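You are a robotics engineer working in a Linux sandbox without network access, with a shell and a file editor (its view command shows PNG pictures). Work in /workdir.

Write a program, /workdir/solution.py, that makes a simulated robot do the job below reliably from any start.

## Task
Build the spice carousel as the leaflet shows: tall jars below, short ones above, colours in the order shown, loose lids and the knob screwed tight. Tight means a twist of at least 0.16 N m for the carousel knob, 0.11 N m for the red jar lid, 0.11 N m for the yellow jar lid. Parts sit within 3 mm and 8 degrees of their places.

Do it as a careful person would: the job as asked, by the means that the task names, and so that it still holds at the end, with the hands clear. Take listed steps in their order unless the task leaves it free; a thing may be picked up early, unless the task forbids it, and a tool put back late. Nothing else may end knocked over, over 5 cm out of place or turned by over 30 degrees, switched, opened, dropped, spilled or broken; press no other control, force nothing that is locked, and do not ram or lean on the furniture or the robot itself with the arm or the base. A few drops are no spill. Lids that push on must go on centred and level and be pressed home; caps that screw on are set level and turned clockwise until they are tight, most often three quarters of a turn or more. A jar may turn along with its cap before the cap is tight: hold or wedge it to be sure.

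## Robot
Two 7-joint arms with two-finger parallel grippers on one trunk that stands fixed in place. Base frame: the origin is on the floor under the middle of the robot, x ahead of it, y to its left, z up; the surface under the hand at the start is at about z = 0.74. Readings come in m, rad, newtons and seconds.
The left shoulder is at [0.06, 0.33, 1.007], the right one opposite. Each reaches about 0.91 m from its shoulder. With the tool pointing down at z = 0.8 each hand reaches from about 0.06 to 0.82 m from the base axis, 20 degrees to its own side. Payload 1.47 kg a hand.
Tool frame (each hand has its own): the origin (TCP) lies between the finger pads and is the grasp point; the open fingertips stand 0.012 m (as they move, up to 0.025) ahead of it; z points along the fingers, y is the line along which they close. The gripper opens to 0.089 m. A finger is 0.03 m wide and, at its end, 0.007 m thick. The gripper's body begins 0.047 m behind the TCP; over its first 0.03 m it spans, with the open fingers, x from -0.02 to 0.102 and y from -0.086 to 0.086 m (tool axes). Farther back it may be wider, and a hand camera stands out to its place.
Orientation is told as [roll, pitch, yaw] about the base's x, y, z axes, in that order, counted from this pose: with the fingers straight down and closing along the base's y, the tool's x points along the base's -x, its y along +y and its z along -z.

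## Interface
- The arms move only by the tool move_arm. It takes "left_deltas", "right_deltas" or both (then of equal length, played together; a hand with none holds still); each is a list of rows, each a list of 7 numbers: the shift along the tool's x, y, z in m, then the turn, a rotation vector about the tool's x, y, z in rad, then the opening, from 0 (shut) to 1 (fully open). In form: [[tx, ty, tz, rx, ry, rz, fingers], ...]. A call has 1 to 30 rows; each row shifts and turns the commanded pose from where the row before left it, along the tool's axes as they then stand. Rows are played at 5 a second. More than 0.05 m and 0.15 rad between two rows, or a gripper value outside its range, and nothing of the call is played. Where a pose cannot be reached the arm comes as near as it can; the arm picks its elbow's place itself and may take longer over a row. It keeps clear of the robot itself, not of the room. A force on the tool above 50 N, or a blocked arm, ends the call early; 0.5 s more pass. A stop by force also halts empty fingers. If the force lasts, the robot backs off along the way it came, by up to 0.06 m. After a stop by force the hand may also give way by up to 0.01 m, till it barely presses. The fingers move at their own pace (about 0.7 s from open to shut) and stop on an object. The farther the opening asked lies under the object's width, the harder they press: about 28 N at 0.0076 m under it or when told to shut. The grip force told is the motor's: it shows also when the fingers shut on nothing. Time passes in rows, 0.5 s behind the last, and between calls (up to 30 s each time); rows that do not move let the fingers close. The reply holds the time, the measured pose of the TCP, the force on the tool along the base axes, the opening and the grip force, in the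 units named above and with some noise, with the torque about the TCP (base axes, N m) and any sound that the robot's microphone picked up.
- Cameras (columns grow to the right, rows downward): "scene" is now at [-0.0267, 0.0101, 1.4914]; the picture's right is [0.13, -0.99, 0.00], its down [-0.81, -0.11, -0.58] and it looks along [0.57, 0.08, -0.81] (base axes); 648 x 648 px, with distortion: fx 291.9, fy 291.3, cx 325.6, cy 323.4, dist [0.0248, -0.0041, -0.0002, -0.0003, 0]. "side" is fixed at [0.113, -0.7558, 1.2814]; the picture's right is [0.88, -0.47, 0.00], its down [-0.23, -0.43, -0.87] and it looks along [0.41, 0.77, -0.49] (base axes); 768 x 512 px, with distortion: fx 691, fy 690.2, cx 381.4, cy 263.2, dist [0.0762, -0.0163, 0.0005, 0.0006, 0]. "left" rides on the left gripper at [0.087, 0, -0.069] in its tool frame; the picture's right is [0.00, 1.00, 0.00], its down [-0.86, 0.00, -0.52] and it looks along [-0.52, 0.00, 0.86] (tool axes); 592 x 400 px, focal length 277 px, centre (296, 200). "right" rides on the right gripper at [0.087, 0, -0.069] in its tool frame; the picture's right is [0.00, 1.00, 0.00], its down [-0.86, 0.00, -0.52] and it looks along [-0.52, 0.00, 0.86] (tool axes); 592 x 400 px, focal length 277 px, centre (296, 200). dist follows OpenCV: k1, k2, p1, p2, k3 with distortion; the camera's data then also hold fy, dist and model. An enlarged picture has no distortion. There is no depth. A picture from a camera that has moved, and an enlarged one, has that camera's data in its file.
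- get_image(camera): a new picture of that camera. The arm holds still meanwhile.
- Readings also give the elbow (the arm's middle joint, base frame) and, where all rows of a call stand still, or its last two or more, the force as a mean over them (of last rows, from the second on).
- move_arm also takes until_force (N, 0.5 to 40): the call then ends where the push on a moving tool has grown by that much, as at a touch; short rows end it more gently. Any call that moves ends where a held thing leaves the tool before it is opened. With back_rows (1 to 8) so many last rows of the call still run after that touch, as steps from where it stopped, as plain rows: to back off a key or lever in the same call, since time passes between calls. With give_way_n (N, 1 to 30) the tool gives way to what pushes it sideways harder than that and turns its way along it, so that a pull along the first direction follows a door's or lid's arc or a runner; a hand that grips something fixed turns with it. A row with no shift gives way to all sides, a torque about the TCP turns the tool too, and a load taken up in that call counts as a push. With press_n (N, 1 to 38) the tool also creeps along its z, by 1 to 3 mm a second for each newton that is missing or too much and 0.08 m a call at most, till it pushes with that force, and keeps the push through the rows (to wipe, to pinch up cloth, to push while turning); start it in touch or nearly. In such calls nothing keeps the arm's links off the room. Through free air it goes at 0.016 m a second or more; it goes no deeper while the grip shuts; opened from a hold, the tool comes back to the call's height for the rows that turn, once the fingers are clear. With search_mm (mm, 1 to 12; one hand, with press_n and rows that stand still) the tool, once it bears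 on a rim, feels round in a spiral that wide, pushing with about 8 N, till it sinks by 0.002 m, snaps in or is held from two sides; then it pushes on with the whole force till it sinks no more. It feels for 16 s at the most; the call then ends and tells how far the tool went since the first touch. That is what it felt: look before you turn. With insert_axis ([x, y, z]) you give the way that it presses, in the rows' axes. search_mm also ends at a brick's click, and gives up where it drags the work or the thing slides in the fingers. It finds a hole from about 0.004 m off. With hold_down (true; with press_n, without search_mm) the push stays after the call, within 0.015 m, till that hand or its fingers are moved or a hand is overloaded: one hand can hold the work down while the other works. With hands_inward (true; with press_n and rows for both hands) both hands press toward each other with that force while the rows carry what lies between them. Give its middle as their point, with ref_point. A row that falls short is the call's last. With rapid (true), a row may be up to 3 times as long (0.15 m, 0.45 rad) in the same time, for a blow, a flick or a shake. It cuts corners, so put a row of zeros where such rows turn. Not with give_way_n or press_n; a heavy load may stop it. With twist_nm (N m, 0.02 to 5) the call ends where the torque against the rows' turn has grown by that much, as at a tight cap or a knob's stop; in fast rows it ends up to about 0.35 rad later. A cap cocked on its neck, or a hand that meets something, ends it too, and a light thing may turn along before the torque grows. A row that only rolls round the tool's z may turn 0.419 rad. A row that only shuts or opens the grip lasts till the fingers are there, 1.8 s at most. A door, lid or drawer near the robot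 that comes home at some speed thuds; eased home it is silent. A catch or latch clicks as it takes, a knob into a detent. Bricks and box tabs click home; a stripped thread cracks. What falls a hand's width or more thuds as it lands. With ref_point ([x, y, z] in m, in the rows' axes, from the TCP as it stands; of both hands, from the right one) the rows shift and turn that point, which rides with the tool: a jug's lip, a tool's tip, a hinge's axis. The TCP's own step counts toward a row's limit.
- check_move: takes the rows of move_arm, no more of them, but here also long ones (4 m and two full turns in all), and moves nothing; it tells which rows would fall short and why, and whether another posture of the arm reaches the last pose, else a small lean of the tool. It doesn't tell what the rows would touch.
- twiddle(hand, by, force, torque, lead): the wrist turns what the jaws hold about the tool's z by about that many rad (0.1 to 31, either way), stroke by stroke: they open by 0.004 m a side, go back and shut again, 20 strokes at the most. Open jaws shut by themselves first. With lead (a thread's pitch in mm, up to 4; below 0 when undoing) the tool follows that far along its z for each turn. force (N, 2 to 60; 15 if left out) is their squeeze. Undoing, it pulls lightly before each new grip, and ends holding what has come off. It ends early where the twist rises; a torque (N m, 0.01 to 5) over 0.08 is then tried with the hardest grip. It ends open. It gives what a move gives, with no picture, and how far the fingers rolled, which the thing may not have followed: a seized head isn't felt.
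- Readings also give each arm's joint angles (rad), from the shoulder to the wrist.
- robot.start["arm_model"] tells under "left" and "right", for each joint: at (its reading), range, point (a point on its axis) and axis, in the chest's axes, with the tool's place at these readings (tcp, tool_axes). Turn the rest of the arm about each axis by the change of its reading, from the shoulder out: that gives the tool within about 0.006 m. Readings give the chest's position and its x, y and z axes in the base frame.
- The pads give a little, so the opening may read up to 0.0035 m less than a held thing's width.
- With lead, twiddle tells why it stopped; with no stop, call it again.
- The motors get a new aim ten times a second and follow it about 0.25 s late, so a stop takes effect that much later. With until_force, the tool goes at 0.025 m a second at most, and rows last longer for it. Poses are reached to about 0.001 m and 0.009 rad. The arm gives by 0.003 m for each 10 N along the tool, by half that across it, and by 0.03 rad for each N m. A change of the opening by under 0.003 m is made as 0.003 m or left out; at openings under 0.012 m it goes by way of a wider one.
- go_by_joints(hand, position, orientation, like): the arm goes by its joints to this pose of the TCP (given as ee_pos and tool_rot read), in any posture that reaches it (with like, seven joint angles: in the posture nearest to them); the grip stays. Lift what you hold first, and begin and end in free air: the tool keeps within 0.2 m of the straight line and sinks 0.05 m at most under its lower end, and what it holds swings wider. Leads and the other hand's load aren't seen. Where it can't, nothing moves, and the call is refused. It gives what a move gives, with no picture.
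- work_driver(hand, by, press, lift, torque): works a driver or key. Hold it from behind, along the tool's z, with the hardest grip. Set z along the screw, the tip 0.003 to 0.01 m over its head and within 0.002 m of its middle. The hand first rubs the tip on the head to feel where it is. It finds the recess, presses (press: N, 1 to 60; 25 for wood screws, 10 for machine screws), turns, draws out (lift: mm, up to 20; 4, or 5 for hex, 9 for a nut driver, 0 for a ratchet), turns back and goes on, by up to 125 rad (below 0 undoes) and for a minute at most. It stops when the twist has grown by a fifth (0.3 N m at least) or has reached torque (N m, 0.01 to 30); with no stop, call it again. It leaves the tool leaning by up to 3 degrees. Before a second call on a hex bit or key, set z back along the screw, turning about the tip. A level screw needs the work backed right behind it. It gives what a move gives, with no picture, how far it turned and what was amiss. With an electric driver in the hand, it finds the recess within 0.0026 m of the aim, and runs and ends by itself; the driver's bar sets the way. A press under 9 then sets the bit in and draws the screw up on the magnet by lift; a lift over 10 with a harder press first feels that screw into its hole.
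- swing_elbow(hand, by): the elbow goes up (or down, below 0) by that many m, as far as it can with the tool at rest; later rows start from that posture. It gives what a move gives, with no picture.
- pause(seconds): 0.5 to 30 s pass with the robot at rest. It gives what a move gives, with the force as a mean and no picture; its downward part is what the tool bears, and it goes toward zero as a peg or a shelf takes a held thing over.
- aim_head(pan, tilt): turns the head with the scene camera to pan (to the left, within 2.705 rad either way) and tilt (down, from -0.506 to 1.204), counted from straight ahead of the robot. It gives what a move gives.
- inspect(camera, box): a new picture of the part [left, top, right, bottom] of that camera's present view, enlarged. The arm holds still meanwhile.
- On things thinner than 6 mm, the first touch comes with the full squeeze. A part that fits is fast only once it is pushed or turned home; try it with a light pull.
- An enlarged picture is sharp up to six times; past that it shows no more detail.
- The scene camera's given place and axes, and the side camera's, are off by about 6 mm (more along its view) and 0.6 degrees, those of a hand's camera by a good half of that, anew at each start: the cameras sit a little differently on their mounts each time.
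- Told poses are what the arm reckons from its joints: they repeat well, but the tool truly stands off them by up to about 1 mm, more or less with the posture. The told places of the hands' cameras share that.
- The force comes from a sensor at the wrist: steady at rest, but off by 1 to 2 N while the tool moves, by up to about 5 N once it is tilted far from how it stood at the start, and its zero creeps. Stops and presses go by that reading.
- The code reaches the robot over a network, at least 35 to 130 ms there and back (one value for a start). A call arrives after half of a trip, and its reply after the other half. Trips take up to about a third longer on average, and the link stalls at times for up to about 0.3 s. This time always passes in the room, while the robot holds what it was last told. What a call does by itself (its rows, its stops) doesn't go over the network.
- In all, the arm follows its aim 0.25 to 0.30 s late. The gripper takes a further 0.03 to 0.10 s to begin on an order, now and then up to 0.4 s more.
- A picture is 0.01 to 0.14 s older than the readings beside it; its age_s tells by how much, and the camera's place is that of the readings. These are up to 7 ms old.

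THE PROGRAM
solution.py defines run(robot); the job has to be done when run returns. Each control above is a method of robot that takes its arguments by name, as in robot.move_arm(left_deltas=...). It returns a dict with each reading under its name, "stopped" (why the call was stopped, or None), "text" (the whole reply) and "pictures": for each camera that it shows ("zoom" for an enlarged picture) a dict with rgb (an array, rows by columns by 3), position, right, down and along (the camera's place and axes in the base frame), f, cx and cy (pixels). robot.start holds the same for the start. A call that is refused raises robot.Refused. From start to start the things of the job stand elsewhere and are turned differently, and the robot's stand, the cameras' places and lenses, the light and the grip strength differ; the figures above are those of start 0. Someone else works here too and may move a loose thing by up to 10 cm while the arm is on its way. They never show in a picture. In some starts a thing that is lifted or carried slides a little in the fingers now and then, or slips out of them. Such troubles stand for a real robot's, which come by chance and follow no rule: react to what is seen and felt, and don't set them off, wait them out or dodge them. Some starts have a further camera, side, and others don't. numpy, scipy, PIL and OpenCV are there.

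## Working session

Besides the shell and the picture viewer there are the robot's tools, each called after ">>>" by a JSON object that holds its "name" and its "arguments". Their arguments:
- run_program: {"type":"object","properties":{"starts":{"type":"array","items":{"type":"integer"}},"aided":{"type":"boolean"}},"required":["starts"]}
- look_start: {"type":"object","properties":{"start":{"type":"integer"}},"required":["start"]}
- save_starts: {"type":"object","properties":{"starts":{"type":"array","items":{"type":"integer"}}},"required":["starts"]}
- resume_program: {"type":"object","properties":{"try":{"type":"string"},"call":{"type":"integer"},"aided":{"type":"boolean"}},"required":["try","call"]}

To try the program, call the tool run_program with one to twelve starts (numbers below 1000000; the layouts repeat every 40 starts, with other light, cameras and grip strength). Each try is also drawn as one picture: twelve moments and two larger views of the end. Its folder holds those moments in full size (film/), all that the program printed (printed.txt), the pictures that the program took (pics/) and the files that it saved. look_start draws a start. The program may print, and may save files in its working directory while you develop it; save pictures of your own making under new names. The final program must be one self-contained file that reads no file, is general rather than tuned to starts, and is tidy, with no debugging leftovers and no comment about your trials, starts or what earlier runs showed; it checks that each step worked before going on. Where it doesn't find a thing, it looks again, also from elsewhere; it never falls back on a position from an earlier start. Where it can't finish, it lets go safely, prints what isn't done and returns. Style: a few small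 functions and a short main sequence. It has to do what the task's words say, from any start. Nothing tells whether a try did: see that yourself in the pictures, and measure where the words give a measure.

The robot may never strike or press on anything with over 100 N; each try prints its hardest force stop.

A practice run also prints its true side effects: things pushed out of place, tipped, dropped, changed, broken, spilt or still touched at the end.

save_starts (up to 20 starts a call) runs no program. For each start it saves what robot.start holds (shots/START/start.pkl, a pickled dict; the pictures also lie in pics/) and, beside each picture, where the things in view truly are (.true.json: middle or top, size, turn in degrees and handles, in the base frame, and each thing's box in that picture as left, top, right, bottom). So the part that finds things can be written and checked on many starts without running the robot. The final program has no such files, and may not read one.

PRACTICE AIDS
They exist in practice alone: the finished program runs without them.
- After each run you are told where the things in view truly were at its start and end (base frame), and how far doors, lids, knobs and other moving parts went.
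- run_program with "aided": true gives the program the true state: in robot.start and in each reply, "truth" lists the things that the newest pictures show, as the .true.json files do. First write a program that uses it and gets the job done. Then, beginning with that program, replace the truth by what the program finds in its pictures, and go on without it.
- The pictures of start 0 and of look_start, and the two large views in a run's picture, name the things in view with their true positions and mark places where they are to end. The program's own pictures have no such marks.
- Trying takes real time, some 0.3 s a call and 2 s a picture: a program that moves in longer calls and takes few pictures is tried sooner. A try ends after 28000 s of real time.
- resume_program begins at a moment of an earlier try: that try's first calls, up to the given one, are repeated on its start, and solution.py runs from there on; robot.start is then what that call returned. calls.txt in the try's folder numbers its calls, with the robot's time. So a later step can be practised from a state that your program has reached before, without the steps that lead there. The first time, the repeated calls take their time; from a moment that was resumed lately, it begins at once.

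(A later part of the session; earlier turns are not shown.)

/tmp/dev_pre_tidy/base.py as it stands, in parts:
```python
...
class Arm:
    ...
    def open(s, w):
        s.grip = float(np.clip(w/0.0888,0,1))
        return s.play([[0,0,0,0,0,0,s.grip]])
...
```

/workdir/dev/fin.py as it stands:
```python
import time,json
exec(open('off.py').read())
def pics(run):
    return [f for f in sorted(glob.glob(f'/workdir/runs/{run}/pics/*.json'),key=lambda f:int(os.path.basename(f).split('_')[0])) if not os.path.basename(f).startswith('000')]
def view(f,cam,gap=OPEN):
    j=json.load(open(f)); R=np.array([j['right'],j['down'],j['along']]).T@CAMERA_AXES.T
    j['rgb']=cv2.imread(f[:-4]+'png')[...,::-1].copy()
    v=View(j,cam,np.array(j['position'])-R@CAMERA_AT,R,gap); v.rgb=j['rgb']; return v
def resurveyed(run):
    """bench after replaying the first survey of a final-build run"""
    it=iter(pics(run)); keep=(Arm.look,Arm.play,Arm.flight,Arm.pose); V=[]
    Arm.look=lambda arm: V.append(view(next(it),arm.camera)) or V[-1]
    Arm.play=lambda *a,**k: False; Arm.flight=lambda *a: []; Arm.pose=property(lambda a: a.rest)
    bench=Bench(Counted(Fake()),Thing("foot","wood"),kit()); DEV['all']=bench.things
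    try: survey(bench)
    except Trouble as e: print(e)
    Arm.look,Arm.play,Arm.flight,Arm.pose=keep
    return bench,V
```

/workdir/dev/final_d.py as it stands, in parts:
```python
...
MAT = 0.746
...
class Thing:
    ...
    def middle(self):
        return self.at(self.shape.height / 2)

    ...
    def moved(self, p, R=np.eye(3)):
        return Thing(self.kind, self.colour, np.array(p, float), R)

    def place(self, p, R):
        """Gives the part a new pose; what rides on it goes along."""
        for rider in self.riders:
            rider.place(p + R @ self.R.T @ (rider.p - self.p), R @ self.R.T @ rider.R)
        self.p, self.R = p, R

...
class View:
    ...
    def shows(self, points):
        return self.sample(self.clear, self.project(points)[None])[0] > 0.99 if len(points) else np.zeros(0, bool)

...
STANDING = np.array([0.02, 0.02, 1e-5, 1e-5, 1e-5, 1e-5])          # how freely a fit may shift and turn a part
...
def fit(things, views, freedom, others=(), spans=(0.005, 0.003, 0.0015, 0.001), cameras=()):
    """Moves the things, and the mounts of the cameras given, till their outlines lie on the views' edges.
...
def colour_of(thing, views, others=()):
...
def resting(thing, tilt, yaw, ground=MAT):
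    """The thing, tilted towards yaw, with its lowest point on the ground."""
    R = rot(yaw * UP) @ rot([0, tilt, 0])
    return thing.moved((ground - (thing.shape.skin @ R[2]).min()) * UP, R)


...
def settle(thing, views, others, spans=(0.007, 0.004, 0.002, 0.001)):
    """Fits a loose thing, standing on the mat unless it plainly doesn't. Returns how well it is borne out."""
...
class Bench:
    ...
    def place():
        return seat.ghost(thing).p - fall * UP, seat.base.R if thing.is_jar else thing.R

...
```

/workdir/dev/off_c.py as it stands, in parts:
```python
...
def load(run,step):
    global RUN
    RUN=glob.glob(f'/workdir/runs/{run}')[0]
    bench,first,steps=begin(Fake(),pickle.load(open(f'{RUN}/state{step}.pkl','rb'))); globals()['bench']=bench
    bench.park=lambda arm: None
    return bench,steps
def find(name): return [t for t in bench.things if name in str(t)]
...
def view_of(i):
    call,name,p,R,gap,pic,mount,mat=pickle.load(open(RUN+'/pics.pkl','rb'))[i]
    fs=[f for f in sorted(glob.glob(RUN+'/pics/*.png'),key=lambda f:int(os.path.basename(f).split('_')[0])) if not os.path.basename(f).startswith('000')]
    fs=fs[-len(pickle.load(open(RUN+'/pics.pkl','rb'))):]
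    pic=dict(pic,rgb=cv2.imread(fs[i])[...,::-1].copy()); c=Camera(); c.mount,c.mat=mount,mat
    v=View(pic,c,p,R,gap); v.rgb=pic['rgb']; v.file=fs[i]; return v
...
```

```bash
cd /workdir/dev; grep -E "take .* hold" ../runs/06[89]_*/log.txt | grep -E "0\.77[3-5][0-9]\]" | head -5 | cut -c1-140; grep -E "confirm .* 3\.[01][0-9]* " ../runs/06[89]_*/log.txt | cut -c1-140 | head -20; cat > d8.py <<'E'
from multiprocessing import Pool
exec(open('fin.py').read())
def log(*a): pass
def both(t,views,others,typical):
    xy=t.middle[:2]; out=[]
    for tilt in (0,np.pi):
        g=resting(t,tilt,0); g=g.moved(g.p+np.r_[xy-g.middle[:2],0],g.R)
        a=g.moved(g.p,g.R); s=fit([a],views,STANDING,others)[0]; b=g.moved(g.p,g.R); s2=settle(b,views,others)
        out+=[round(s/typical,2),round(s2/typical,2),colour_of(a,views,others)]
    return out
def one(run):
    bench,steps=load(run,0); views=[view_of(i) for i in range(14)]; R=[]
    for t in bench.things:
        if t.is_jar and t.tilt<0.01: R.append((run,str(t),*both(t,views,[o for o in bench.things if o is not t],bench.typical)))
    return R
def flipped(run,name,a,b,xy):
    bench,steps=load(run,99); t,=find(name); t.place(np.r_[xy,MAT],np.eye(3)); views=[view_of(i) for i in range(a,b)]
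    print('FLIPPED',run,t,*both(t,views,[o for o in bench.things if o is not t],bench.typical))
    for v in views:
        if v.shows(t.skin).all(): print('    one view',*both(t,[v],[o for o in bench.things if o is not t],bench.typical))
if __name__=='__main__':
    flipped('068_start173','black short',114,126,[0.652,-0.1329]); flipped('069_start179','blue short',124,136,[0.731,-0.1484])
    with Pool(2) as P: R=sum(P.map(one,[f'069_start{n}' for n in range(173,185)]+[f'065_start{n}' for n in range(149,161)],1),[])
    R.sort(key=lambda r:r[3]-r[6]); print(len(R))
    for r in R[:12]: print(*r)
    print(np.percentile([r[2]-r[5] for r in R if 'short' in r[1]],[0,5,50]),np.percentile([r[2]-r[5] for r in R if 'tall' in r[1]],[0,5,50]))
E
timeout 570 python3 d8.py
```

```text
../runs/069_start176/log.txt:[945/158] take yellow short jar [ 0.451  -0.4928  0.7733] right hold 0 head -1.59 0.0 cost 0.1 0.0
../runs/069_start176/log.txt:[1174/195] take blue short jar [ 0.5316 -0.4056  0.7734] right hold 14 head -0.38 0.0 cost 0.06 0.0
../runs/069_start175/log.txt:[1023/170]    confirm black short jar 1.09 [ 2.1 -2.7 -3.5] 3.079 None
FLIPPED 068_start173 black short jar 0.8 0.79 wood 0.96 0.95 black
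    one view 0.75 0.86 wood 0.83 0.98 black
    one view 0.62 0.72 wood 0.83 0.96 None
    one view 0.75 0.9 black 0.93 0.97 black
    one view 0.69 1.0 wood 1.0 0.97 None
    one view 0.67 0.79 black 0.91 0.95 black
    one view 0.83 0.84 wood 0.88 0.95 None
    one view 0.76 0.95 black 0.89 0.92 black
FLIPPED 069_start179 blue short jar 0.69 0.65 black 0.85 0.87 blue
    one view 0.72 0.87 blue 0.92 0.92 blue
    one view 0.71 0.87 yellow 0.86 0.91 blue
    one view 0.6 0.6 yellow 0.58 0.54 wood
    one view 0.64 0.72 yellow 0.71 0.67 None
    one view 0.73 0.9 black 0.89 1.0 blue
273
069_start175 blue tall jar 0.64 0.62 blue 0.69 0.76 white
069_start175 green tall jar 0.54 0.5 green 0.66 0.63 yellow
065_start154 yellow short jar 0.49 0.49 yellow 0.58 0.62 yellow
069_start177 blue tall jar 0.58 0.55 blue 0.55 0.67 white
065_start150 white short jar 0.7 0.7 wood 0.68 0.81 wood
065_start160 black tall jar 0.52 0.4 white 0.44 0.51 wood
065_start159 red open tall jar 0.43 0.44 wood 0.44 0.54 red
069_start176 red open tall jar 0.49 0.47 red 0.52 0.57 red
069_start181 white short jar 0.69 0.61 white 0.6 0.71 wood
065_start150 yellow short jar 0.68 0.65 yellow 0.67 0.75 yellow
065_start156 red open tall jar 0.43 0.52 red 0.57 0.62 red
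065_start155 black short jar 0.39 0.47 wood 0.38 0.56 wood
[-0.14 -0.07  0.01] [-0.14 -0.06  0.  ]
```

```bash
cd /workdir/dev; wc -l p*.py; grep -n "^def \|^class \|    def " p1.py | head -80; ls /workdir/runs | tail -15
```

```text
  481 p1.py
  424 p2.py
  479 p3.py
  418 p4.py
 1802 total
21:def rot(vector):
25:def unit(v):
29:def wrap(angle, period=2 * np.pi):
33:def level(angle):
38:def bearing(v):
44:class Shape:
47:    def __init__(self, profile, rims, paint, pockets=()):
62:    def circle(centre, r, z):
66:    def outline(self, eye):
75:def jar_shape(height, label, lidded):
99:class Thing:
102:    def __init__(self, kind, colour=None, p=None, R=np.eye(3)):
106:    def __str__(self):
110:    def is_jar(self):
114:    def shape(self):
117:    def at(self, height):
121:    def middle(self):
125:    def skin(self):
129:    def tilt(self):
133:    def is_down(self):
136:    def moved(self, p, R=np.eye(3)):
139:    def place(self, p, R):
145:    def holds(self, points, margin=0.0):
150:    def in_sight(self, points, eye, others=()):
160:    def outline(self, eye, others=()):
168:def tip_reach(gap):
173:def hand_boxes(gap):
185:def box_corners(boxes):
197:class Camera:
200:    def __init__(self):
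205:class View:
208:    def __init__(self, picture, camera, tool_p, tool_R, gap):
214:    def update(self):
223:    def project(self, points):
227:    def sample(self, image, pixels):
230:    def shows(self, points):
233:    def flat(self, image, corner, size, z):
239:    def edges(self, thing, others, span):
266:def fit(things, views, freedom, others=(), spans=(0.005, 0.003, 0.0015, 0.001), cameras=()):
305:def tint_of(thing, views, others=()):
318:def colour_of(thing, views, others=()):
329:class EdgeStack:
334:    def __init__(self, views):
338:    def slice(self, k):
353:    def match(self, thing):
368:    def guesses(self, poses, count):
378:def resting(thing, tilt, yaw, ground=MAT):
384:def postures(kind, toppled, ground=MAT):
394:def overlap(a, b):
398:def settle(thing, views, others, spans=(0.007, 0.004, 0.002, 0.001)):
411:def variants(guess):
425:def locate(guess, views, others, good):
434:def search(wanted, views, known, typical, ruled_out=lambda guess: False, ground=MAT):
439:    def taken(guess):
461:def calibrate(views, cameras):
475:def leaflet_points(views, foot):
070_start195
070_start196
071_start193
072_start197
072_start198
072_start199
072_start200
072_start201
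072_start202
072_start203
072_start204
072_start205
072_start206
072_start207
072_start208
```

```bash
cd /workdir/dev; cat /workdir/runs/072_start203/printed.txt; wc -l /workdir/runs/072_start203/calls.txt; ls /workdir/runs/072_start203/pics | wc -l; cat fin.py; cat v.py
```

```text
Trouble: the left arm was stopped: stopped in row 5 (left hand): the held thing left the tool; the commanded pose is now the measured one
Trouble: the left arm was stopped: stopped in row 3 (left hand): the held thing left the tool; the commanded pose is now the measured one
Not done: short jars, red lid of the short jar, colours over each other, knob, last check of the colours
1232 /workdir/runs/072_start203/calls.txt
372
import time,json
exec(open('off.py').read())
def pics(run):
    return [f for f in sorted(glob.glob(f'/workdir/runs/{run}/pics/*.json'),key=lambda f:int(os.path.basename(f).split('_')[0])) if not os.path.basename(f).startswith('000')]
def view(f,cam,gap=OPEN):
    j=json.load(open(f)); R=np.array([j['right'],j['down'],j['along']]).T@CAMERA_AXES.T
    j['rgb']=cv2.imread(f[:-4]+'png')[...,::-1].copy()
    v=View(j,cam,np.array(j['position'])-R@CAMERA_AT,R,gap); v.rgb=j['rgb']; return v
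def resurveyed(run):
    """bench after replaying the first survey of a final-build run"""
    it=iter(pics(run)); keep=(Arm.look,Arm.play,Arm.flight,Arm.pose); V=[]
    Arm.look=lambda arm: V.append(view(next(it),arm.camera)) or V[-1]
    Arm.play=lambda *a,**k: False; Arm.flight=lambda *a: []; Arm.pose=property(lambda a: a.rest)
    bench=Bench(Counted(Fake()),Thing("foot","wood"),kit()); DEV['all']=bench.things
    try: survey(bench)
    except Trouble as e: print(e)
    Arm.look,Arm.play,Arm.flight,Arm.pose=keep
    return bench,V
import sys,glob,cv2,numpy as np,os
ims=[];run=None
for a in sys.argv[1:]:
    if '_' in a: run=a; fs=[f for f in sorted(glob.glob(f'/workdir/runs/{run}/pics/*.png'),key=lambda f:int(os.path.basename(f).split('_')[0])) if not os.path.basename(f).startswith('000')]; continue
    im=cv2.resize(cv2.imread(fs[int(a)]),(414,280),interpolation=cv2.INTER_AREA); cv2.putText(im,f'{run} {a}',(3,14),0,.45,(255,255,255)); ims.append(im)
while len(ims)%3: ims.append(ims[0]*0)
cv2.imwrite('/workdir/a.png',np.vstack([np.hstack(ims[i:i+3]) for i in range(0,len(ims),3)]))
```

```bash
cd /workdir/dev; sed -n 300,481p p1.py
```

```text
            for view in views if cameras else ():
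                view.update()
    return hits / counts


def tint_of(thing, views, others=()):
    """The thing's coloured faces against the mat, in logarithms: red over green, green over blue, brightness."""
    paint, samples = thing.shape.paint, [np.zeros((1, 3))]
    normals = np.where(paint[:, 2:] > thing.shape.height, UP, unit(paint * [1, 1, 0])) @ thing.R.T
    points = thing.p + paint @ thing.R.T
    for view in views:
        seen = points[view.shows(points) & ((unit(view.p - points) * normals).sum(1) > 0.4)]
        seen = seen[thing.in_sight(seen, view.p, others)]
        if len(seen):
            samples.append(np.log(view.sample(view.image, view.project(seen)[None])[0] / view.camera.mat))
    return np.median(np.vstack(samples) @ [[1, 0, 1 / 3], [-1, 1, 1 / 3], [0, -1, 1 / 3]], 0)


def colour_of(thing, views, others=()):
    x, y, brightness = tint_of(thing, views, others)
    if x == y == brightness == 0:
        return None
    if thing.kind == "knob" and np.hypot(x, y) < 0.6 and brightness < -0.3:
        return "wood"
    if np.hypot(x, y) < 0.23:
        return "white" if brightness > -0.15 else "black"
    return min(HUES, key=lambda name: abs(wrap(HUES[name] - np.arctan2(y, x))))


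class EdgeStack:
    """The edges on which the views agree, in level slices over a part of the table."""

    STEP = 0.004

    def __init__(self, views):
        self.views, self.corner, self.slices = views, np.array(TABLE[::2]), {}
        self.size = tuple(int(n) for n in (np.array(TABLE[1::2]) - self.corner) / CELL)

    def slice(self, k):
        """Strength and doubled direction of the edges at height k * STEP, as complex numbers."""
        if k not in self.slices:
            total, seen = np.zeros((*self.size, 2), np.float32), np.zeros(self.size, np.float32)
            for view in self.views:
                image, clear = (view.flat(i, self.corner, self.size, k * self.STEP) for i in (view.image, view.clear))
                gx, gy = (cv2.Sobel(cv2.log(image + 15), -1, *d, scale=0.125) for d in ((0, 1), (1, 0)))
                xx, yy, xy = (cv2.transform(v, np.ones((1, 3))) for v in (gx * gx, gy * gy, gx * gy))
                clear = cv2.erode(clear, None)
                total += np.dstack([xx - yy, 2 * xy]) * (clear / (xx + yy + 0.05 ** 2))[..., None]
                seen += clear
            total = cv2.GaussianBlur(total / (seen[..., None] + 0.5), (0, 0), 0.6)
            self.slices[k] = np.pad(total, ((48, 48), (48, 48), (0, 0)))
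        return self.slices[k]

    def match(self, thing):
        """How well the thing, as it is turned and as high as it is, fits with its middle over each cell."""
        points, tangents = thing.outline(thing.middle + 0.4 * UP)
        lengthwise, across = abs(tangents @ thing.R[:, 2]) > 0.7, (points - thing.middle) @ thing.R[:, 1]
        if thing.is_jar and 1.5 < thing.tilt < 1.6:           # seen aslant, a lying jar covers more than its width
            points = points + np.outer(0.12 * across * lengthwise, thing.R[:, 1])
        cells = np.rint((points - thing.middle)[:, :2] / CELL).astype(int) + 48
        sides = 2 * lengthwise + (across > 0)
        total = np.zeros((4, *self.size, 2), np.float32)
        for (i, j), z, (x, y, _), side in zip(cells, points[:, 2], tangents, sides):
            part = self.slice(round(z / self.STEP))[i:i + self.size[0], j:j + self.size[1]]
            total[side] += cv2.multiply(part, (y * y - x * x, -2 * x * y, 0, 0))
        scores = [np.maximum(total[k, ..., 0] + total[k, ..., 1], 0) / np.sum(sides == k) for k in set(sides)]
        return np.mean(np.sqrt(scores), 0) ** 2

    def guesses(self, poses, count):
        """The best places for a thing that may be posed in any of these ways, best first."""
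        scores = np.array([self.match(t) for t in poses])
        best = scores.max(0)
        cells = np.argwhere(best >= cv2.dilate(best, np.ones((7, 7))))
        for i, j in cells[np.argsort(-best[tuple(cells.T)])[:count]]:
            t = poses[scores[:, i, j].argmax()]
            yield t.moved(t.p + np.r_[self.corner + CELL * np.array([i, j]) - t.middle[:2], 0], t.R)


def resting(thing, tilt, yaw, ground=MAT):
    """The thing, tilted towards yaw, with its lowest point on the ground."""
    R = rot(yaw * UP) @ rot([0, tilt, 0])
    return thing.moved((ground - (thing.shape.skin @ R[2]).min()) * UP, R)


def postures(kind, toppled, ground=MAT):
    """The ways in which a thing may stand, or else may have fallen."""
    thing = Thing(kind)
    if not toppled:
        return [resting(thing, 0, yaw, ground) for yaw in np.arange(8 if kind == "tray" else 1) * np.pi / 24]
    tilts = (1.47,) if kind == "knob" else (1.57, 1.0, 0.3) + (0.6, 1.9) * int(ground > MAT)
    fallen = [resting(thing, tilt, yaw, ground - 0.002) for yaw in np.arange(24) * np.pi / 12 for tilt in tilts]
    return fallen + [resting(thing, np.pi, 0, ground)] * thing.is_jar


def overlap(a, b):
    return any(t.holds(o.middle + 0.8 * (o.skin - o.middle)).any() for t, o in ((a, b), (b, a)))


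def settle(thing, views, others, spans=(0.007, 0.004, 0.002, 0.001)):
    """Fits a loose thing, standing on the mat unless it plainly doesn't. Returns how well it is borne out."""
    free = thing.moved(thing.p, thing.R)
    share = fit([free], views, FREE, others, spans)[0]
    if free.tilt < 0.3:
        thing.p, thing.R = np.r_[free.at(free.shape.height)[:2], MAT], rot(bearing(free.R[:, 0]) * UP)
        standing = fit([thing], views, STANDING, others, spans[-3:])[0]
        if standing > share + (-0.06 if free.is_down else 0.08) or free.tilt < 0.05 and abs(free.p[2] - MAT) < 0.004:
            return standing
    thing.p, thing.R = free.p, free.R
    return share


def variants(guess):
    """Other poses whose outline could be mistaken for this one's."""
    if guess.tilt < 0.5:
        top = guess.at(guess.shape.height)
        leaning = [resting(guess, 0.22, k * np.pi / 3, MAT - 0.006) for k in range(6)]
        for other in [*leaning, resting(guess, np.pi, 0)] * guess.is_jar:
            yield other.moved(other.p + (top - other.at(other.shape.height)) * [1, 1, 0], other.R)
        return
    yaw = bearing(guess.R[:, 2])
    for turn, tilt, side in product((0, np.pi), {guess.tilt, 1.0}, np.arange(4) * np.pi / 2):
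        other = resting(guess, tilt, yaw + turn, MAT - 0.004)
        yield other.moved(other.p + (guess.middle - other.middle) * [1, 1, 0] + 0.008 * level(yaw + side), other.R)


def locate(guess, views, others, good):
    """The best fit near a guess, with its share. A share under good has similar poses tried too."""
    first = guess.moved(guess.p, guess.R)
    fits = [(settle(first, views, others), first)]
    if guess.is_down and (fits[0][0] < good or first.tilt > 0.05):
        fits += [(settle(v, views, others), v) for v in variants(guess if guess.tilt > 0.5 else first)]
    return max(fits, key=lambda f: f[0] + 0.04 * (f[1].tilt < 0.01))


def search(wanted, views, known, typical, ruled_out=lambda guess: False, ground=MAT):
    """Gives the wanted things their places on the ground, standing or toppled. Returns those that weren't found."""
    stack, wanted, known = EdgeStack(views), list(wanted), list(known)
    under = ("foot", "tray") if ground > MAT else ()

    def taken(guess):
        return ruled_out(guess) or any(overlap(guess, t) for t in known if t.kind not in under)

    for kinds, ways in ((set(SHAPES) - {"knob"}, [False]), (SHAPES, [False, True])):
        found = []
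        for kind, toppled in product({t.kind for t in wanted} & set(kinds), ways):
            colours = [t.colour for t in wanted if t.kind == kind]
            guesses = (g for g in stack.guesses(postures(kind, toppled, ground), 300)
                       if not taken(g) and colour_of(g, views, known) in colours)
            for guess in islice(guesses, len(colours) + 1 + 4 * toppled):
                found.append(locate(guess, views, known, 0.9 * typical))
        for share, guess in sorted(found, key=lambda f: -f[0]):
            colour = colour_of(guess, views, known)
            match = [t for t in wanted if (t.kind, t.colour) == (guess.kind, colour)]
            if match and share > typical * (0.72 if len(ways) == 1 else 0.62) and not taken(guess):
                match[0].p, match[0].R = guess.p, guess.R
                match[0].share = share  #D
                wanted.remove(match[0])
                known.append(match[0])
    return wanted


def calibrate(views, cameras):
    """Learns the cameras' mounts and the mat's colour from the plainest things in view."""
    for spans in ((0.012, 0.008, 0.005, 0.003), (0.006, 0.004, 0.002, 0.001)):
        stack = EdgeStack(views)
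        things = [t for kind, count in (("foot", 1), ("tray", 2), ("tall", 3), ("short", 4), ("ring", 1))
                  for t in stack.guesses(postures(kind, False), count)]
        shares = fit(things, views, STANDING, things, spans, cameras)
    grid = np.mgrid[-0.2:0.1:0.01, -0.3:0.35:0.01, 0:1].reshape(3, -1).T + things[0].p
    for camera in cameras:
        camera.mat = np.median(np.vstack([v.sample(v.image, v.project(grid)[None])[0][v.shows(grid)]
                                          for v in views if v.camera is camera]), 0)
    return np.median(shares)


def leaflet_points(views, foot):
    """The face of the leaflet, whose lower edge is the strongest straight one behind the foot and to its right."""
    stack = EdgeStack(views)
    i, j = ((foot.p[:2] + [0.1, -0.36] - stack.corner) / CELL).astype(int) + 48
    edge = stack.slice(round(MAT / stack.STEP))[i:i + 24, j:j + 130, 0].mean(1)
    y, z = np.mgrid[-0.48:0.04:0.015, 0:0.28:0.015].reshape(2, -1)
    return foot.p + np.c_[0.095 + CELL * np.argmax(edge > 0.6 * edge.max()) + 0.2 * z, y, z]
```

```bash
cd /workdir/dev; cat p3.py
```

```text
# ---------------------------------------------------------------- the bench

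SURVEY = ((0.50, 0.30, -2.2, 0.2), (0.56, 0.36, -1.3, 0.55), (0.60, 0.17, -0.2, 0.55),
          (0.44, 0.17, 0.0, 0.55), (0.45, 0.42, 0.1, 0.55), (0.60, 0.38, 1.0, 0.55))   # x, y, heading, tilt
BUILT_IN = np.array([0.004, 0.004, 0.001, 0.02, 0.02, 1e-5])
IN_HAND = np.array([0.004, 0.004, 0.004, 1e-5, 1e-5, 1e-5])


def insist(possible):
    """Gives up a plan that the arm can't follow."""
    if not possible:
        raise Replan


class Bench:
    """What stands where on the table, and the two arms that work there."""

    def __init__(self, robot, foot, parts):
        readings = dict(robot.start)
        self.arms = [Arm(robot, readings, name) for name in ("left", "right")]
        self.foot, self.loose, self.built, self.placed = foot, list(parts), [foot], set()
        self.typical = self.leaflet = self.clutter = self.area = None
        self.plan, self.tried = None, Counter()

    @property
    def things(self):
        return self.built + self.loose

    @property
    def top(self):
        """The highest tray on the rod, or the foot before there is one."""
        return [t for t in self.built if t.kind in ("foot", "tray")][-1]

    @property
    def lost(self):
        """The jars that have left their pockets."""
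        return [t for t in self.loose if t in self.placed]

    @property
    def grounds(self):
        """The heights at which a fallen thing may rest: on the mat, on the foot or the top tray, on its jars."""
        return [MAT, self.top.p[2] + 0.014] + [jar.at(jar.shape.height)[2] for jar in self.top.riders[:1]]

    def rules_out(self, guess):
        """Whether nothing can be there: behind the leaflet, or in the air beside the carousel."""
        behind = guess.middle[0] > self.leaflet[0, 0] and guess.middle[1] < self.leaflet[:, 1].max()
        return behind or not guess.is_down and np.linalg.norm((guess.middle - self.foot.p)[:2]) > 0.09

    def obstacles(self, fixed=(), without=(), points=()):
        fixed = [t for t in (*self.built, *fixed) if t not in without]
        return Obstacles(np.vstack([self.leaflet, self.clutter, *points] + [t.skin for t in fixed]),
                         [t for t in self.loose if t not in (*fixed, *without)])

    def partner(self, arm):
        return self.arms[arm.side > 0]

    def route(self, arm, start, end):
        """Poses from over start to over end that pass above everything. A load rises no sooner than it must."""
        obstacles = self.obstacles(without=[arm.load], points=[self.partner(arm).skin])
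        poses, floor = [start, *arm.flight(start, end)], min(start[0][2], end[0][2])
        if arm.load:
            poses = [raised(pose, floor - pose[0][2]) for pose in poses]
        legs = [[a, *line(a, b, split=3)] for a, b in zip(poses, poses[1:])]

        def climb(legs, top=floor):
            for leg in legs:
                while not obstacles.passable([at_least(pose, top) for pose in leg], max(arm.opening, arm.gap), arm):
                    insist((top := top + 0.012) < 1.16)
                yield top

        tops = np.minimum([*climb(legs)], [*climb(legs[::-1])][::-1])
        return [at_least(pose, tops[max(k - 2, 0):k + 2].max()) for k, pose in enumerate(poses)]

    def travel(self, arm, end, within=0.002):
        """Goes to a pose by rows."""
        stops = self.route(arm, arm.pose, end)
        arm.play(through([arm.pose, stops[0], *stops]))
        if stops[-1][0][2] > end[0][2]:
            arm.settle_at(stops[-1], 0.005)
        arm.settle_at(end, within)

    def gate(self, arm, pose):
        """A pose like this one that can be swung to or from: high, well within reach and clear of the other arm."""
        if not self.partner(arm).is_parked:
            pose = shifted(pose, np.array([0, arm.side * max(0.25 - arm.side * pose[0][1], 0), 0]))
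        out = (pose[0] - arm.shoulder) * [1, 1, 0]
        pose = shifted(pose, unit(out) * min(0.55 - np.linalg.norm(out), 0))
        lowest = min(hand_skin(pose, OPEN)[:, 2].min(), arm.wrist(pose)[2] - 0.05)
        return raised(pose, max(max(t.at(t.shape.height)[2] for t in self.built) + 0.065 - lowest, 0))

    def approach(self, arm, end, within=0.002):
        """Brings the empty hand to a pose, with the arm in its plain posture."""
        if np.linalg.norm((gate := self.gate(arm, arm.pose))[0] - arm.pose[0]) > 0.005:
            self.travel(arm, gate, 0.02)
        if not arm.swing_to(gate := self.gate(arm, end)) and arm.swing_to(arm.rest):
            arm.swing_to(gate)
        if not np.allclose(arm.pose[0], end[0], atol=within) or arm.gap < arm.opening - 0.003:
            insist(end is arm.rest or arm.reaches([*self.route(arm, arm.pose, end), end]))
            self.travel(arm, end, within)

    def clear_above(self, arm, pose):
        """The lowest pose over this one at which the hand is clear of everything."""
        obstacles = self.obstacles(without=[arm.load], points=[self.partner(arm).skin])
        while not obstacles.passable([pose], arm.gap if arm.load else OPEN, arm) and pose[0][2] < 1.1:
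            pose = raised(pose, 0.01)
        return pose

    def park(self, arm):
        if not arm.is_parked:
            self.approach(arm, arm.rest, 0.01)


# ---------------------------------------------------------------- looking

def sweep(bench, shift):
    """Takes pictures of the whole table with both hands."""
    views = []
    for (x, y, heading, tilt), arm in product(SURVEY, bench.arms):
        arm.opening = OPEN
        pose = np.array([x + shift, 0.04 + y * arm.side + shift, 1.05]), attitude(heading * arm.side, tilt)
        arm.play(arm.flight(arm.pose, pose))
        views.append(arm.look())
    return views


def survey(bench):
    """Calibrates the hand cameras and finds all parts."""
    views, cameras = [arm.look() for arm in bench.arms], [arm.camera for arm in bench.arms]
    large = [t for t in bench.things if t.kind in ("foot", "tray")]
    for shift in (0.0, 0.04, -0.04):
        views += sweep(bench, shift)
        bench.typical = calibrate(views, cameras)
        if not (missing := search(large, views, [], bench.typical)):
            bench.leaflet = leaflet_points(views, bench.foot)
            small = [t for t in bench.loose if t not in large]
            if not (missing := search(small, views, large, bench.typical, bench.rules_out)):
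                break
    else:
        raise Trouble("can't find the " + ", the ".join(map(str, missing)))
    standing = [t for t in bench.things if t.tilt < 0.01]
    fit(standing, views, STANDING, bench.things, (0.002, 0.001), cameras)
    bench.area = cv2.convexHull(np.float32([t.p[:2] for t in standing]))
    edge = max(bench.foot.p[1] + 0.49, *(t.skin[:, 1].max() + 0.004 for t in bench.loose))
    bench.clutter = np.mgrid[0.3:0.9:0.012, 0:0.25:0.012, 0:1].reshape(3, -1).T + [0, edge, MAT + 0.04]


def resurvey(bench):
    """Looks for all loose things afresh."""
    views, missing = [], None
    log("resurvey")  #D
    for shift in (0.0, 0.04, -0.04):
        for arm in bench.arms:
            bench.park(arm)
        views += sweep(bench, shift)
        if missing is None:
            find_carousel(bench, views)
            views += count_jars(bench)
            missing = bench.loose
        missing = [t for t in missing if not confirm(bench, t, views)]
        for ground in bench.grounds:
            known = [t for t in bench.things if t not in missing]
            if not (missing := search(missing, views, known, bench.typical, bench.rules_out, ground)):
                return
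    raise Trouble("can't find the " + ", the ".join(map(str, missing)))


def find_carousel(bench, views):
    """Measures the carousel, and searches round its place if it isn't there."""
    try:
        check_carousel(bench, views)
    except Trouble:
        shifts = ((guess.p - bench.top.p) * [1, 1, 0] for guess in EdgeStack(views).guesses([bench.top], 20))
        shift = next((s for s in shifts if np.linalg.norm(s) < 0.12), 0)
        log("   carousel moved", shift)  #D
        for part in bench.built:
            if not part.is_jar:
                part.place(part.p + shift, part.R)
        check_carousel(bench, views)


def face_carousel(bench, arm, tilt, back, height):
    """A picture of the carousel, taken with the hand so far before it and so high over the mat."""
    heading = bearing(bench.foot.p - arm.shoulder)
    return hover(bench, arm, (bench.foot.p - back * level(heading), attitude(heading, tilt)), height)


def shows_jar(bench, jar, views, least):
    """Whether the pictures show this jar where it should be. An empty pocket has much the same outline."""
    others = [t for t in bench.things if t is not jar]
    share = fit([seen := jar.moved(jar.p, jar.R)], views, BUILT_IN, others)[0]
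    if share < 0.8 * bench.typical or colour_of(seen, views, others) not in (jar.colour, None): log("   shows?", jar, round(share / bench.typical, 2), colour_of(seen, views, others))  #D
    return share > (least if colour_of(seen, views, others) in (jar.colour, None) else 0.9) * bench.typical


def count_jars(bench):
    """Looks at the top tray from two sides, and returns the pictures. Jars that have left it count as loose again."""
    if not (jars := bench.top.riders):
        return []
    views = [face_carousel(bench, arm, 0.9, 0.095, jars[0].at(jars[0].shape.height)[2] - MAT + 0.09) for arm in bench.arms]
    check_carousel(bench, views)
    for jar in [jar for jar in jars if not shows_jar(bench, jar, views, 0.45)]:
        jars.remove(jar)
        bench.built.remove(jar)
        bench.loose.append(jar)
    return views


def confirm(bench, thing, views):
    """Refits a loose thing where it is thought to be. Tells whether it is there."""
    others = [t for t in bench.things if t is not thing]
    found = thing.moved(np.r_[thing.p[:2], MAT], rot(bearing(thing.R[:, 0]) * UP))
    share = fit([found], views, STANDING, others)[0] if thing.tilt < 0.03 and thing.p[2] < MAT + 0.004 else 0
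    if share < 0.75 * bench.typical:
        share, found = locate(thing, views, others, 0.8 * bench.typical)
    if share < 0.7 * bench.typical or np.linalg.norm(found.middle - thing.middle) > 0.002: log("   confirm", thing, round(share / bench.typical, 2), (found.middle - thing.middle) * 1000, round(found.tilt, 3), colour_of(found, views, others))  #D
    look_alikes = thing.is_jar or thing.kind == "lid"
    if share < 0.6 * bench.typical or look_alikes and colour_of(found, views, others) not in (thing.colour, None):
        return False
    thing.place(found.p, found.R)
    return True


def strayed(bench, view):
    """Whether a standing thing that should be near and in plain view is gone from its place."""
    for thing in (t for t in bench.loose if t.tilt < 0.01 and np.linalg.norm(t.p - view.p) < 0.27):
        others = [t for t in bench.things if t is not thing]
        if view.shows(thing.skin).all() and len(thing.outline(view.p, others)[0]) > 0.8 * len(thing.outline(view.p)[0]):
            share = fit([thing.moved(thing.p, thing.R)], [view], STANDING, others, (0.004, 0.0015))[0] / bench.typical
            if share < 0.55: log("   strayed?", thing, round(share, 2), round(np.linalg.norm(thing.p - view.p), 2))  #D
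            if share < 0.3:
                return True
    return False


def refit(bench, part, views, held=None):
    """Measures where a part of the carousel is, and returns how much higher it seems than it should be."""
    before, R, fits = part.p, part.R, []
    others = [t for t in (*bench.things, held) if t and t not in [arm.load for arm in bench.arms]]
    for turn in (0, -0.17, 0.17, -0.35, 0.35, 0.52)[:6 if part.kind == "tray" else 1]:
        part.place(before, R @ rot(turn * UP))
        share = fit([part], views, STANDING if part is bench.foot else BUILT_IN, others)[0]
        fits.append((share - 0.05 * bool(turn), part.p, part.R))
        if share > 0.8 * bench.typical:
            break
    share, *pose = max(fits, key=lambda f: f[0])
    part.place(*pose)
    higher, ray = part.p[2] - before[2], np.mean([unit(part.at(0.04) - view.p) for view in views], 0)
    shift = -higher * ray * 6 * ray[2] / (6 * ray[2] ** 2 + 1)       # a picture tells least along its line of sight
    part.place(np.r_[(part.p + shift)[:2], before[2]], part.R)
    log("   refit", part, round(share / bench.typical, 2), ((part.p - before)[:2] * 1000).round(1), round(higher * 1000, 1), part.p, part.R[:2, 2].round(3), round(bearing(part.R[:, 0]), 3))  #D
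    if share < 0.45 * bench.typical:
        raise Trouble(f"the {part} isn't where it should be")
    return higher


def check_carousel(bench, views, jar=None, held=None):
    """Measures the top tray with its jars, or the foot before there is one, and then the one jar."""
    refit(bench, bench.top, views, held)
    for part in bench.built:
        if not part.is_jar:
            part.place(part.p + (bench.top.at(0.02) - part.at(0.02)) * [1, 1, 0], part.R)
    if jar and jar.is_jar:
        refit(bench, jar, views, held)


def slide_in_hand(bench, arm, view):
    """Measures how far the held thing lies from where it was gripped."""
    if arm.gap < arm.hold.width - 0.005:
        raise Trouble(f"the {arm.load} has slipped out of the hand")
    expected, was_down = arm.hold.carried(arm.load, arm.pose), arm.pose[1] @ -arm.origin[1][2]
    starts = [(0, -UP)] + [(sag, down) for sag in (0.005, 0.01, 0.015) for down in (-UP, was_down)]
    fits = [(fit([held := expected.moved(expected.p + sag * down, expected.R)], [view], IN_HAND)[0] - 6 * sag, held.p)
            for sag, down in starts]
    share, place = max(fits, key=lambda f: f[0])
    log("   in hand", round(share / bench.typical, 2), ((place - expected.p) * 1000).round(1), arm.gap)  #D
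    if share < 0.35 * bench.typical:
        raise Trouble(f"the {arm.load} has turned in the hand")
    return place - expected.p


# ---------------------------------------------------------------- choosing how

def ways(bench, thing, seat):
    """Ways to take a thing and set it on a seat, best first. Those that were tried in vain count as worse."""
    ghost, found = seat.ghost(thing), []
    rise = seat.entry + (0.085 if thing.is_jar else 0.025)
    here, there = bench.obstacles(fixed=[thing]), bench.obstacles(without=[thing])
    for (rank, hold), arm in product(enumerate(HOLDS[thing.kind][:seat.holds]), bench.arms):
        key = arm, hold, *np.rint(np.r_[thing.p, ghost.p] / 0.03)
        if bench.tried[key] < 1 and (takes := stances(arm, hold, thing, hold.width + 0.013, here)):
            extra = (1.0 if thing.kind == "tray" else 0.04) * rank + bench.tried[key]
            extra += 0.3 * np.linalg.norm(thing.p - arm.shoulder) + 0.05 * arm.is_parked
            for take, put in product(takes, stances(arm, hold, ghost, hold.width + 0.006, there, rise=rise)):
                twist = 0.05 * abs(arm.roll(take.pose) - arm.roll(put.pose))
                found.append(Way(take.cost + put.cost + extra + twist, key, arm, hold, take, put))
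    return sorted(found, key=lambda way: way.cost)


def free_spots(bench, thing, keep_clear):
    """Places on the mat for a thing to wait, the roomiest and handiest first."""
    others = np.vstack([t.skin[::3] for t in bench.things if t is not thing] + [bench.leaflet[::19], *keep_clear])
    others, radius, scored, spots = others[others[:, 2] < MAT + 0.1, :2], thing.shape.r.max(), [], []
    for spot in np.mgrid[0.36:0.86:0.02, -0.4:0.5:0.02].reshape(2, -1).T:
        free = np.linalg.norm(others - spot, axis=1).min() - radius
        on_mat = cv2.pointPolygonTest(bench.area, tuple(spot), True) > radius - 0.01
        if free > 0.015 and on_mat and np.linalg.norm(spot - bench.foot.p[:2]) > 0.125 + radius:
            scored.append((min(free, 0.05) - 0.08 * np.linalg.norm(spot - [0.5, 0.3 * thing.p[1]]), spot))
    for _, spot in sorted(scored, key=lambda s: -s[0]):
        if all(np.linalg.norm(spot - s) > 0.05 for s in spots) and np.linalg.norm(spot - thing.p[:2]) > 0.03:
            spots.append(spot)
    return spots[:12]


def leads_on(bench, thing, ghost, seat):
    """Whether a thing that waited as ghost could go on from there to its seat, or at least be stood up."""
    bench.loose[bench.loose.index(thing)] = ghost
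    upright = Seat(ghost.moved(np.r_[ghost.middle[:2], MAT]))
    options = ways(bench, ghost, seat) or ghost.tilt > 0.5 and ways(bench, ghost, upright)
    bench.loose[bench.loose.index(ghost)] = thing
    return bool(options)


def set_aside(bench, thing, seat=None, keep_clear=(), depth=0):
    """Moves a thing, or what hems it in, to a free spot, from which it can go on to seat if that is given."""
    poses = [resting(thing, 0, 0)]
    if thing.tilt > 0.5:
        poses += [resting(thing, 1.47 if thing.kind == "knob" else 1.57, yaw) for yaw in (np.pi, 2.4, -2.4, 1.6, -1.6)]
    for crowded, pose, spot in product((False, True), poses, free_spots(bench, thing, keep_clear)):
        stop = Seat(pose.moved(pose.p + np.r_[spot - pose.middle[:2], 0], pose.R))
        if any(stop.base.holds(t.skin, 0.01).any() for t in bench.things if t is not thing):
            continue
        options = [w for w in ways(bench, thing, stop)
                   if not w.put.blockers and (crowded and depth < 2 or not w.take.blockers)]
        if options and (seat is None or leads_on(bench, thing, stop.base, seat)):
            way = options[0]
            log("set aside", thing, thing.middle, "->", stop.base.middle, round(stop.base.tilt, 1), *way.take.blockers)  #D
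            if way.take.blockers:
                return set_aside(bench, way.take.blockers[0], None, [hand_skin(way.take.pose, OPEN), *keep_clear], depth + 1)
            return carry(bench, thing, stop, way)
    raise Trouble(f"no way to move the {thing}")


def prepare(bench, thing, seat):
    """Makes a way from the thing to its seat, setting it or other things aside where need be."""
    for _ in range(8):
        if thing.is_jar and thing.tilt > 0.01 or not (options := ways(bench, thing, seat)):
            set_aside(bench, thing, seat)
        elif blockers := options[0].take.blockers + options[0].put.blockers:
            set_aside(bench, blockers[0], None, [hand_skin(s.pose, OPEN) for s in (options[0].take, options[0].put)])
        else:
            return options[0]
    raise Trouble(f"no way to bring the {thing}")


# ---------------------------------------------------------------- handling

def hover(bench, arm, pose, height=0.05):
    """Brings the open hand over a pose, with the other one out of the way, and takes a picture."""
    bench.park(bench.partner(arm))
    arm.opening = OPEN
    bench.approach(arm, bench.clear_above(arm, raised(pose, height)))
    return arm.look()


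def straddle(arm, thing, pose, opening):
    """Comes straight down round a thing."""
    arm.opening = min(opening, OPEN)
    arm.settle_at((np.r_[pose[0][:2], arm.pose[0][2]], pose[1]), 0.001)
    if arm.touch(pose) and arm.pose[0][2] > pose[0][2] + 0.003:
        raise Trouble(f"the hand met something on its way down to the {thing}")
    arm.settle_at(pose)


def lookout(bench, arm, seat, pose):
    """The pose over a seat from which the hand sees it past what it holds."""
    aside = 0.045 * level(bearing(pose[0] - arm.shoulder) + arm.side * 2.0)
    return bench.clear_above(arm, shifted(raised(pose, seat.entry), aside * (seat.base in bench.built)))


def can_carry(bench, thing, seat, way, stops=()):
    """Whether the arm, as it stands over the thing, can take it by these stops all the way to its seat."""
    arm, stops = copy(way.arm), [way.arm.pose, *stops]
    arm.load, arm.hold, arm.opening = thing, way.hold, way.hold.width
    for end in (lookout(bench, arm, seat, way.put.pose), raised(way.put.pose, seat.entry)):
        stops += [*bench.route(arm, stops[-1], end), end]
    return arm.reaches(stops[1:] + [way.put.pose])


def draw_out(bench, arm, thing):
    """Slides a gripped thing out from under the edge of the trays."""
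    nearest = min((thing.skin - bench.foot.p) * [1, 1, 0], key=np.linalg.norm)
    if thing.is_down and bench.top is not bench.foot and (under := 0.093 - np.linalg.norm(nearest)) > 0:
        arm.go(shifted(arm.pose, under * unit(nearest) + 0.001 * UP))


def take(bench, thing, seat, way):
    """Takes the thing up after a close look, from three sides if it doesn't stand upright or was missed before."""
    arm, hold, bench.plan = way.arm, way.hold, way.key
    log("take", thing, thing.middle, arm.name, "hold", HOLDS[thing.kind].index(hold), "head", round(heading_of(way.take.pose[1]), 2), round(heading_of(way.put.pose[1]), 2), "cost", round(way.take.cost, 2), round(way.put.cost, 2))  #D
    heading, plain = bearing(thing.p - arm.shoulder), thing.tilt < 0.01 and not thing.was_missed
    sides = [(thing.middle + 0.1 * level(heading + side), attitude(heading, 0.55)) for side in (-2.2, 2.2) if not plain]
    views = [hover(bench, arm, pose, 0.1) for pose in sides if arm.slack(raised(pose, 0.1)) > 0.01]
    views.append(hover(bench, arm, way.take.pose))
    if not confirm(bench, thing, views) or plain and (thing.tilt > 0.01 or strayed(bench, views[-1])):
        bench.tried[way.key] += 0.4
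        bench.plan, thing.was_missed = None, True
        resurvey(bench)
        raise Replan
    spins = hold.spin(thing, way.take.pose) + np.array([0, -0.13, 0.13])
    obstacles = bench.obstacles(fixed=[thing])
    found = [s for s in stances(arm, hold, thing, hold.width + 0.011, obstacles, spins) if not s.blockers]
    insist(found and can_carry(bench, thing, seat, way, [found[0].pose]))
    straddle(arm, thing, found[0].pose, hold.width + 0.012)
    arm.grip(hold.width)
    p, R = arm.origin = arm.pose
    arm.load, arm.hold = thing, Hold((thing.p - p) @ R * [1, 0, 1] + hold.p * [0, 1, 0], R.T @ thing.R, hold.width)
    draw_out(bench, arm, thing)
    arm.go(bench.clear_above(arm, raised(arm.pose, 0.03)))
    insist(can_carry(bench, thing, seat, way))


def lower(bench, arm, seat, planned):
    """Leads the held thing down on to its seat after a close look, and leaves the fingers shut."""
    thing, gripped = arm.load, arm.hold
    for missed in range(4):
        bench.travel(arm, lookout(bench, arm, seat, arm.hold.like(seat.ghost(thing), planned)))
        view, arm.hold = arm.look(), gripped
        slide = slide_in_hand(bench, arm, view)
        sideways = (missed % 2 or thing.tilt > 0.5) and np.linalg.norm(slide[:2]) > 0.0015
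        sag = max(-slide[2], 0) * (missed % 2 or slide[2] < -0.003)
        arm.hold = Hold(gripped.p + np.r_[slide[:2] * sideways, -sag] @ arm.pose[1], gripped.R, gripped.width)
        if seat.base in bench.built and seat.base is not bench.foot:
            check_carousel(bench, [view], seat.base, arm.hold.carried(thing, arm.pose))
        pose = arm.hold.like(seat.ghost(thing), planned)
        bench.travel(arm, raised(pose, seat.entry), 0.0004)
        for force in (7, 12, 12):
            arm.touch(raised(pose, -0.0015 - sag), force)
            log("   lowered", bool(arm.readings["stopped"]), (arm.pose[0] - pose[0]) * 1000, arm["ft_force"])  #D
            short = arm.pose[0][2] - pose[0][2]
            if short > seat.depth - 0.003 and seat.base is bench.foot and arm.feel_for_hole():
                pose = np.r_[arm.pose[0][:2], pose[0][2]], pose[1]
            elif thing.is_jar or not 0.003 < short < seat.depth - 0.003:
                break
        lowest = arm.pose
        if short < seat.slack:
            return
        if arm.touch(raised(pose, seat.entry + 0.01), 10):        # it has caught already
            return arm.go(lowest)
    raise Trouble(f"the {thing} doesn't go on to its seat")


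def release(bench, arm):
    """Opens the fingers a little and lifts the hand clear."""
    if arm.load:
        left = arm.hold.carried(arm.load, arm.pose)
        arm.load.place(left.p, left.R)
    arm.load = None
    arm.fingers(arm.opening or arm.gap + 0.007)
    arm.go(bench.clear_above(arm, raised(arm.pose, 0.05)))
    arm.fingers(OPEN)


def carry(bench, thing, seat, way):
    """Takes the thing to a free spot."""
    take(bench, thing, seat, way)
    lower(bench, way.arm, seat, way.put.pose)
    release(bench, way.arm)
    if not confirm(bench, thing, [way.arm.look()]):
        raise Trouble(f"the {thing} didn't stay where it was put")


def bring(bench, thing, seat):
    """Takes the thing and sets it on its seat. Returns the arm, which still holds it."""
    bench.plan = (way := prepare(bench, thing, seat)).key
    if seat.base is bench.foot:                               # what the hand will hold hides the rod
        check_carousel(bench, [hover(bench, way.arm, way.put.pose, seat.entry + 0.02)])
    take(bench, thing, seat, way)
    lower(bench, way.arm, seat, way.put.pose)
    return way.arm
```

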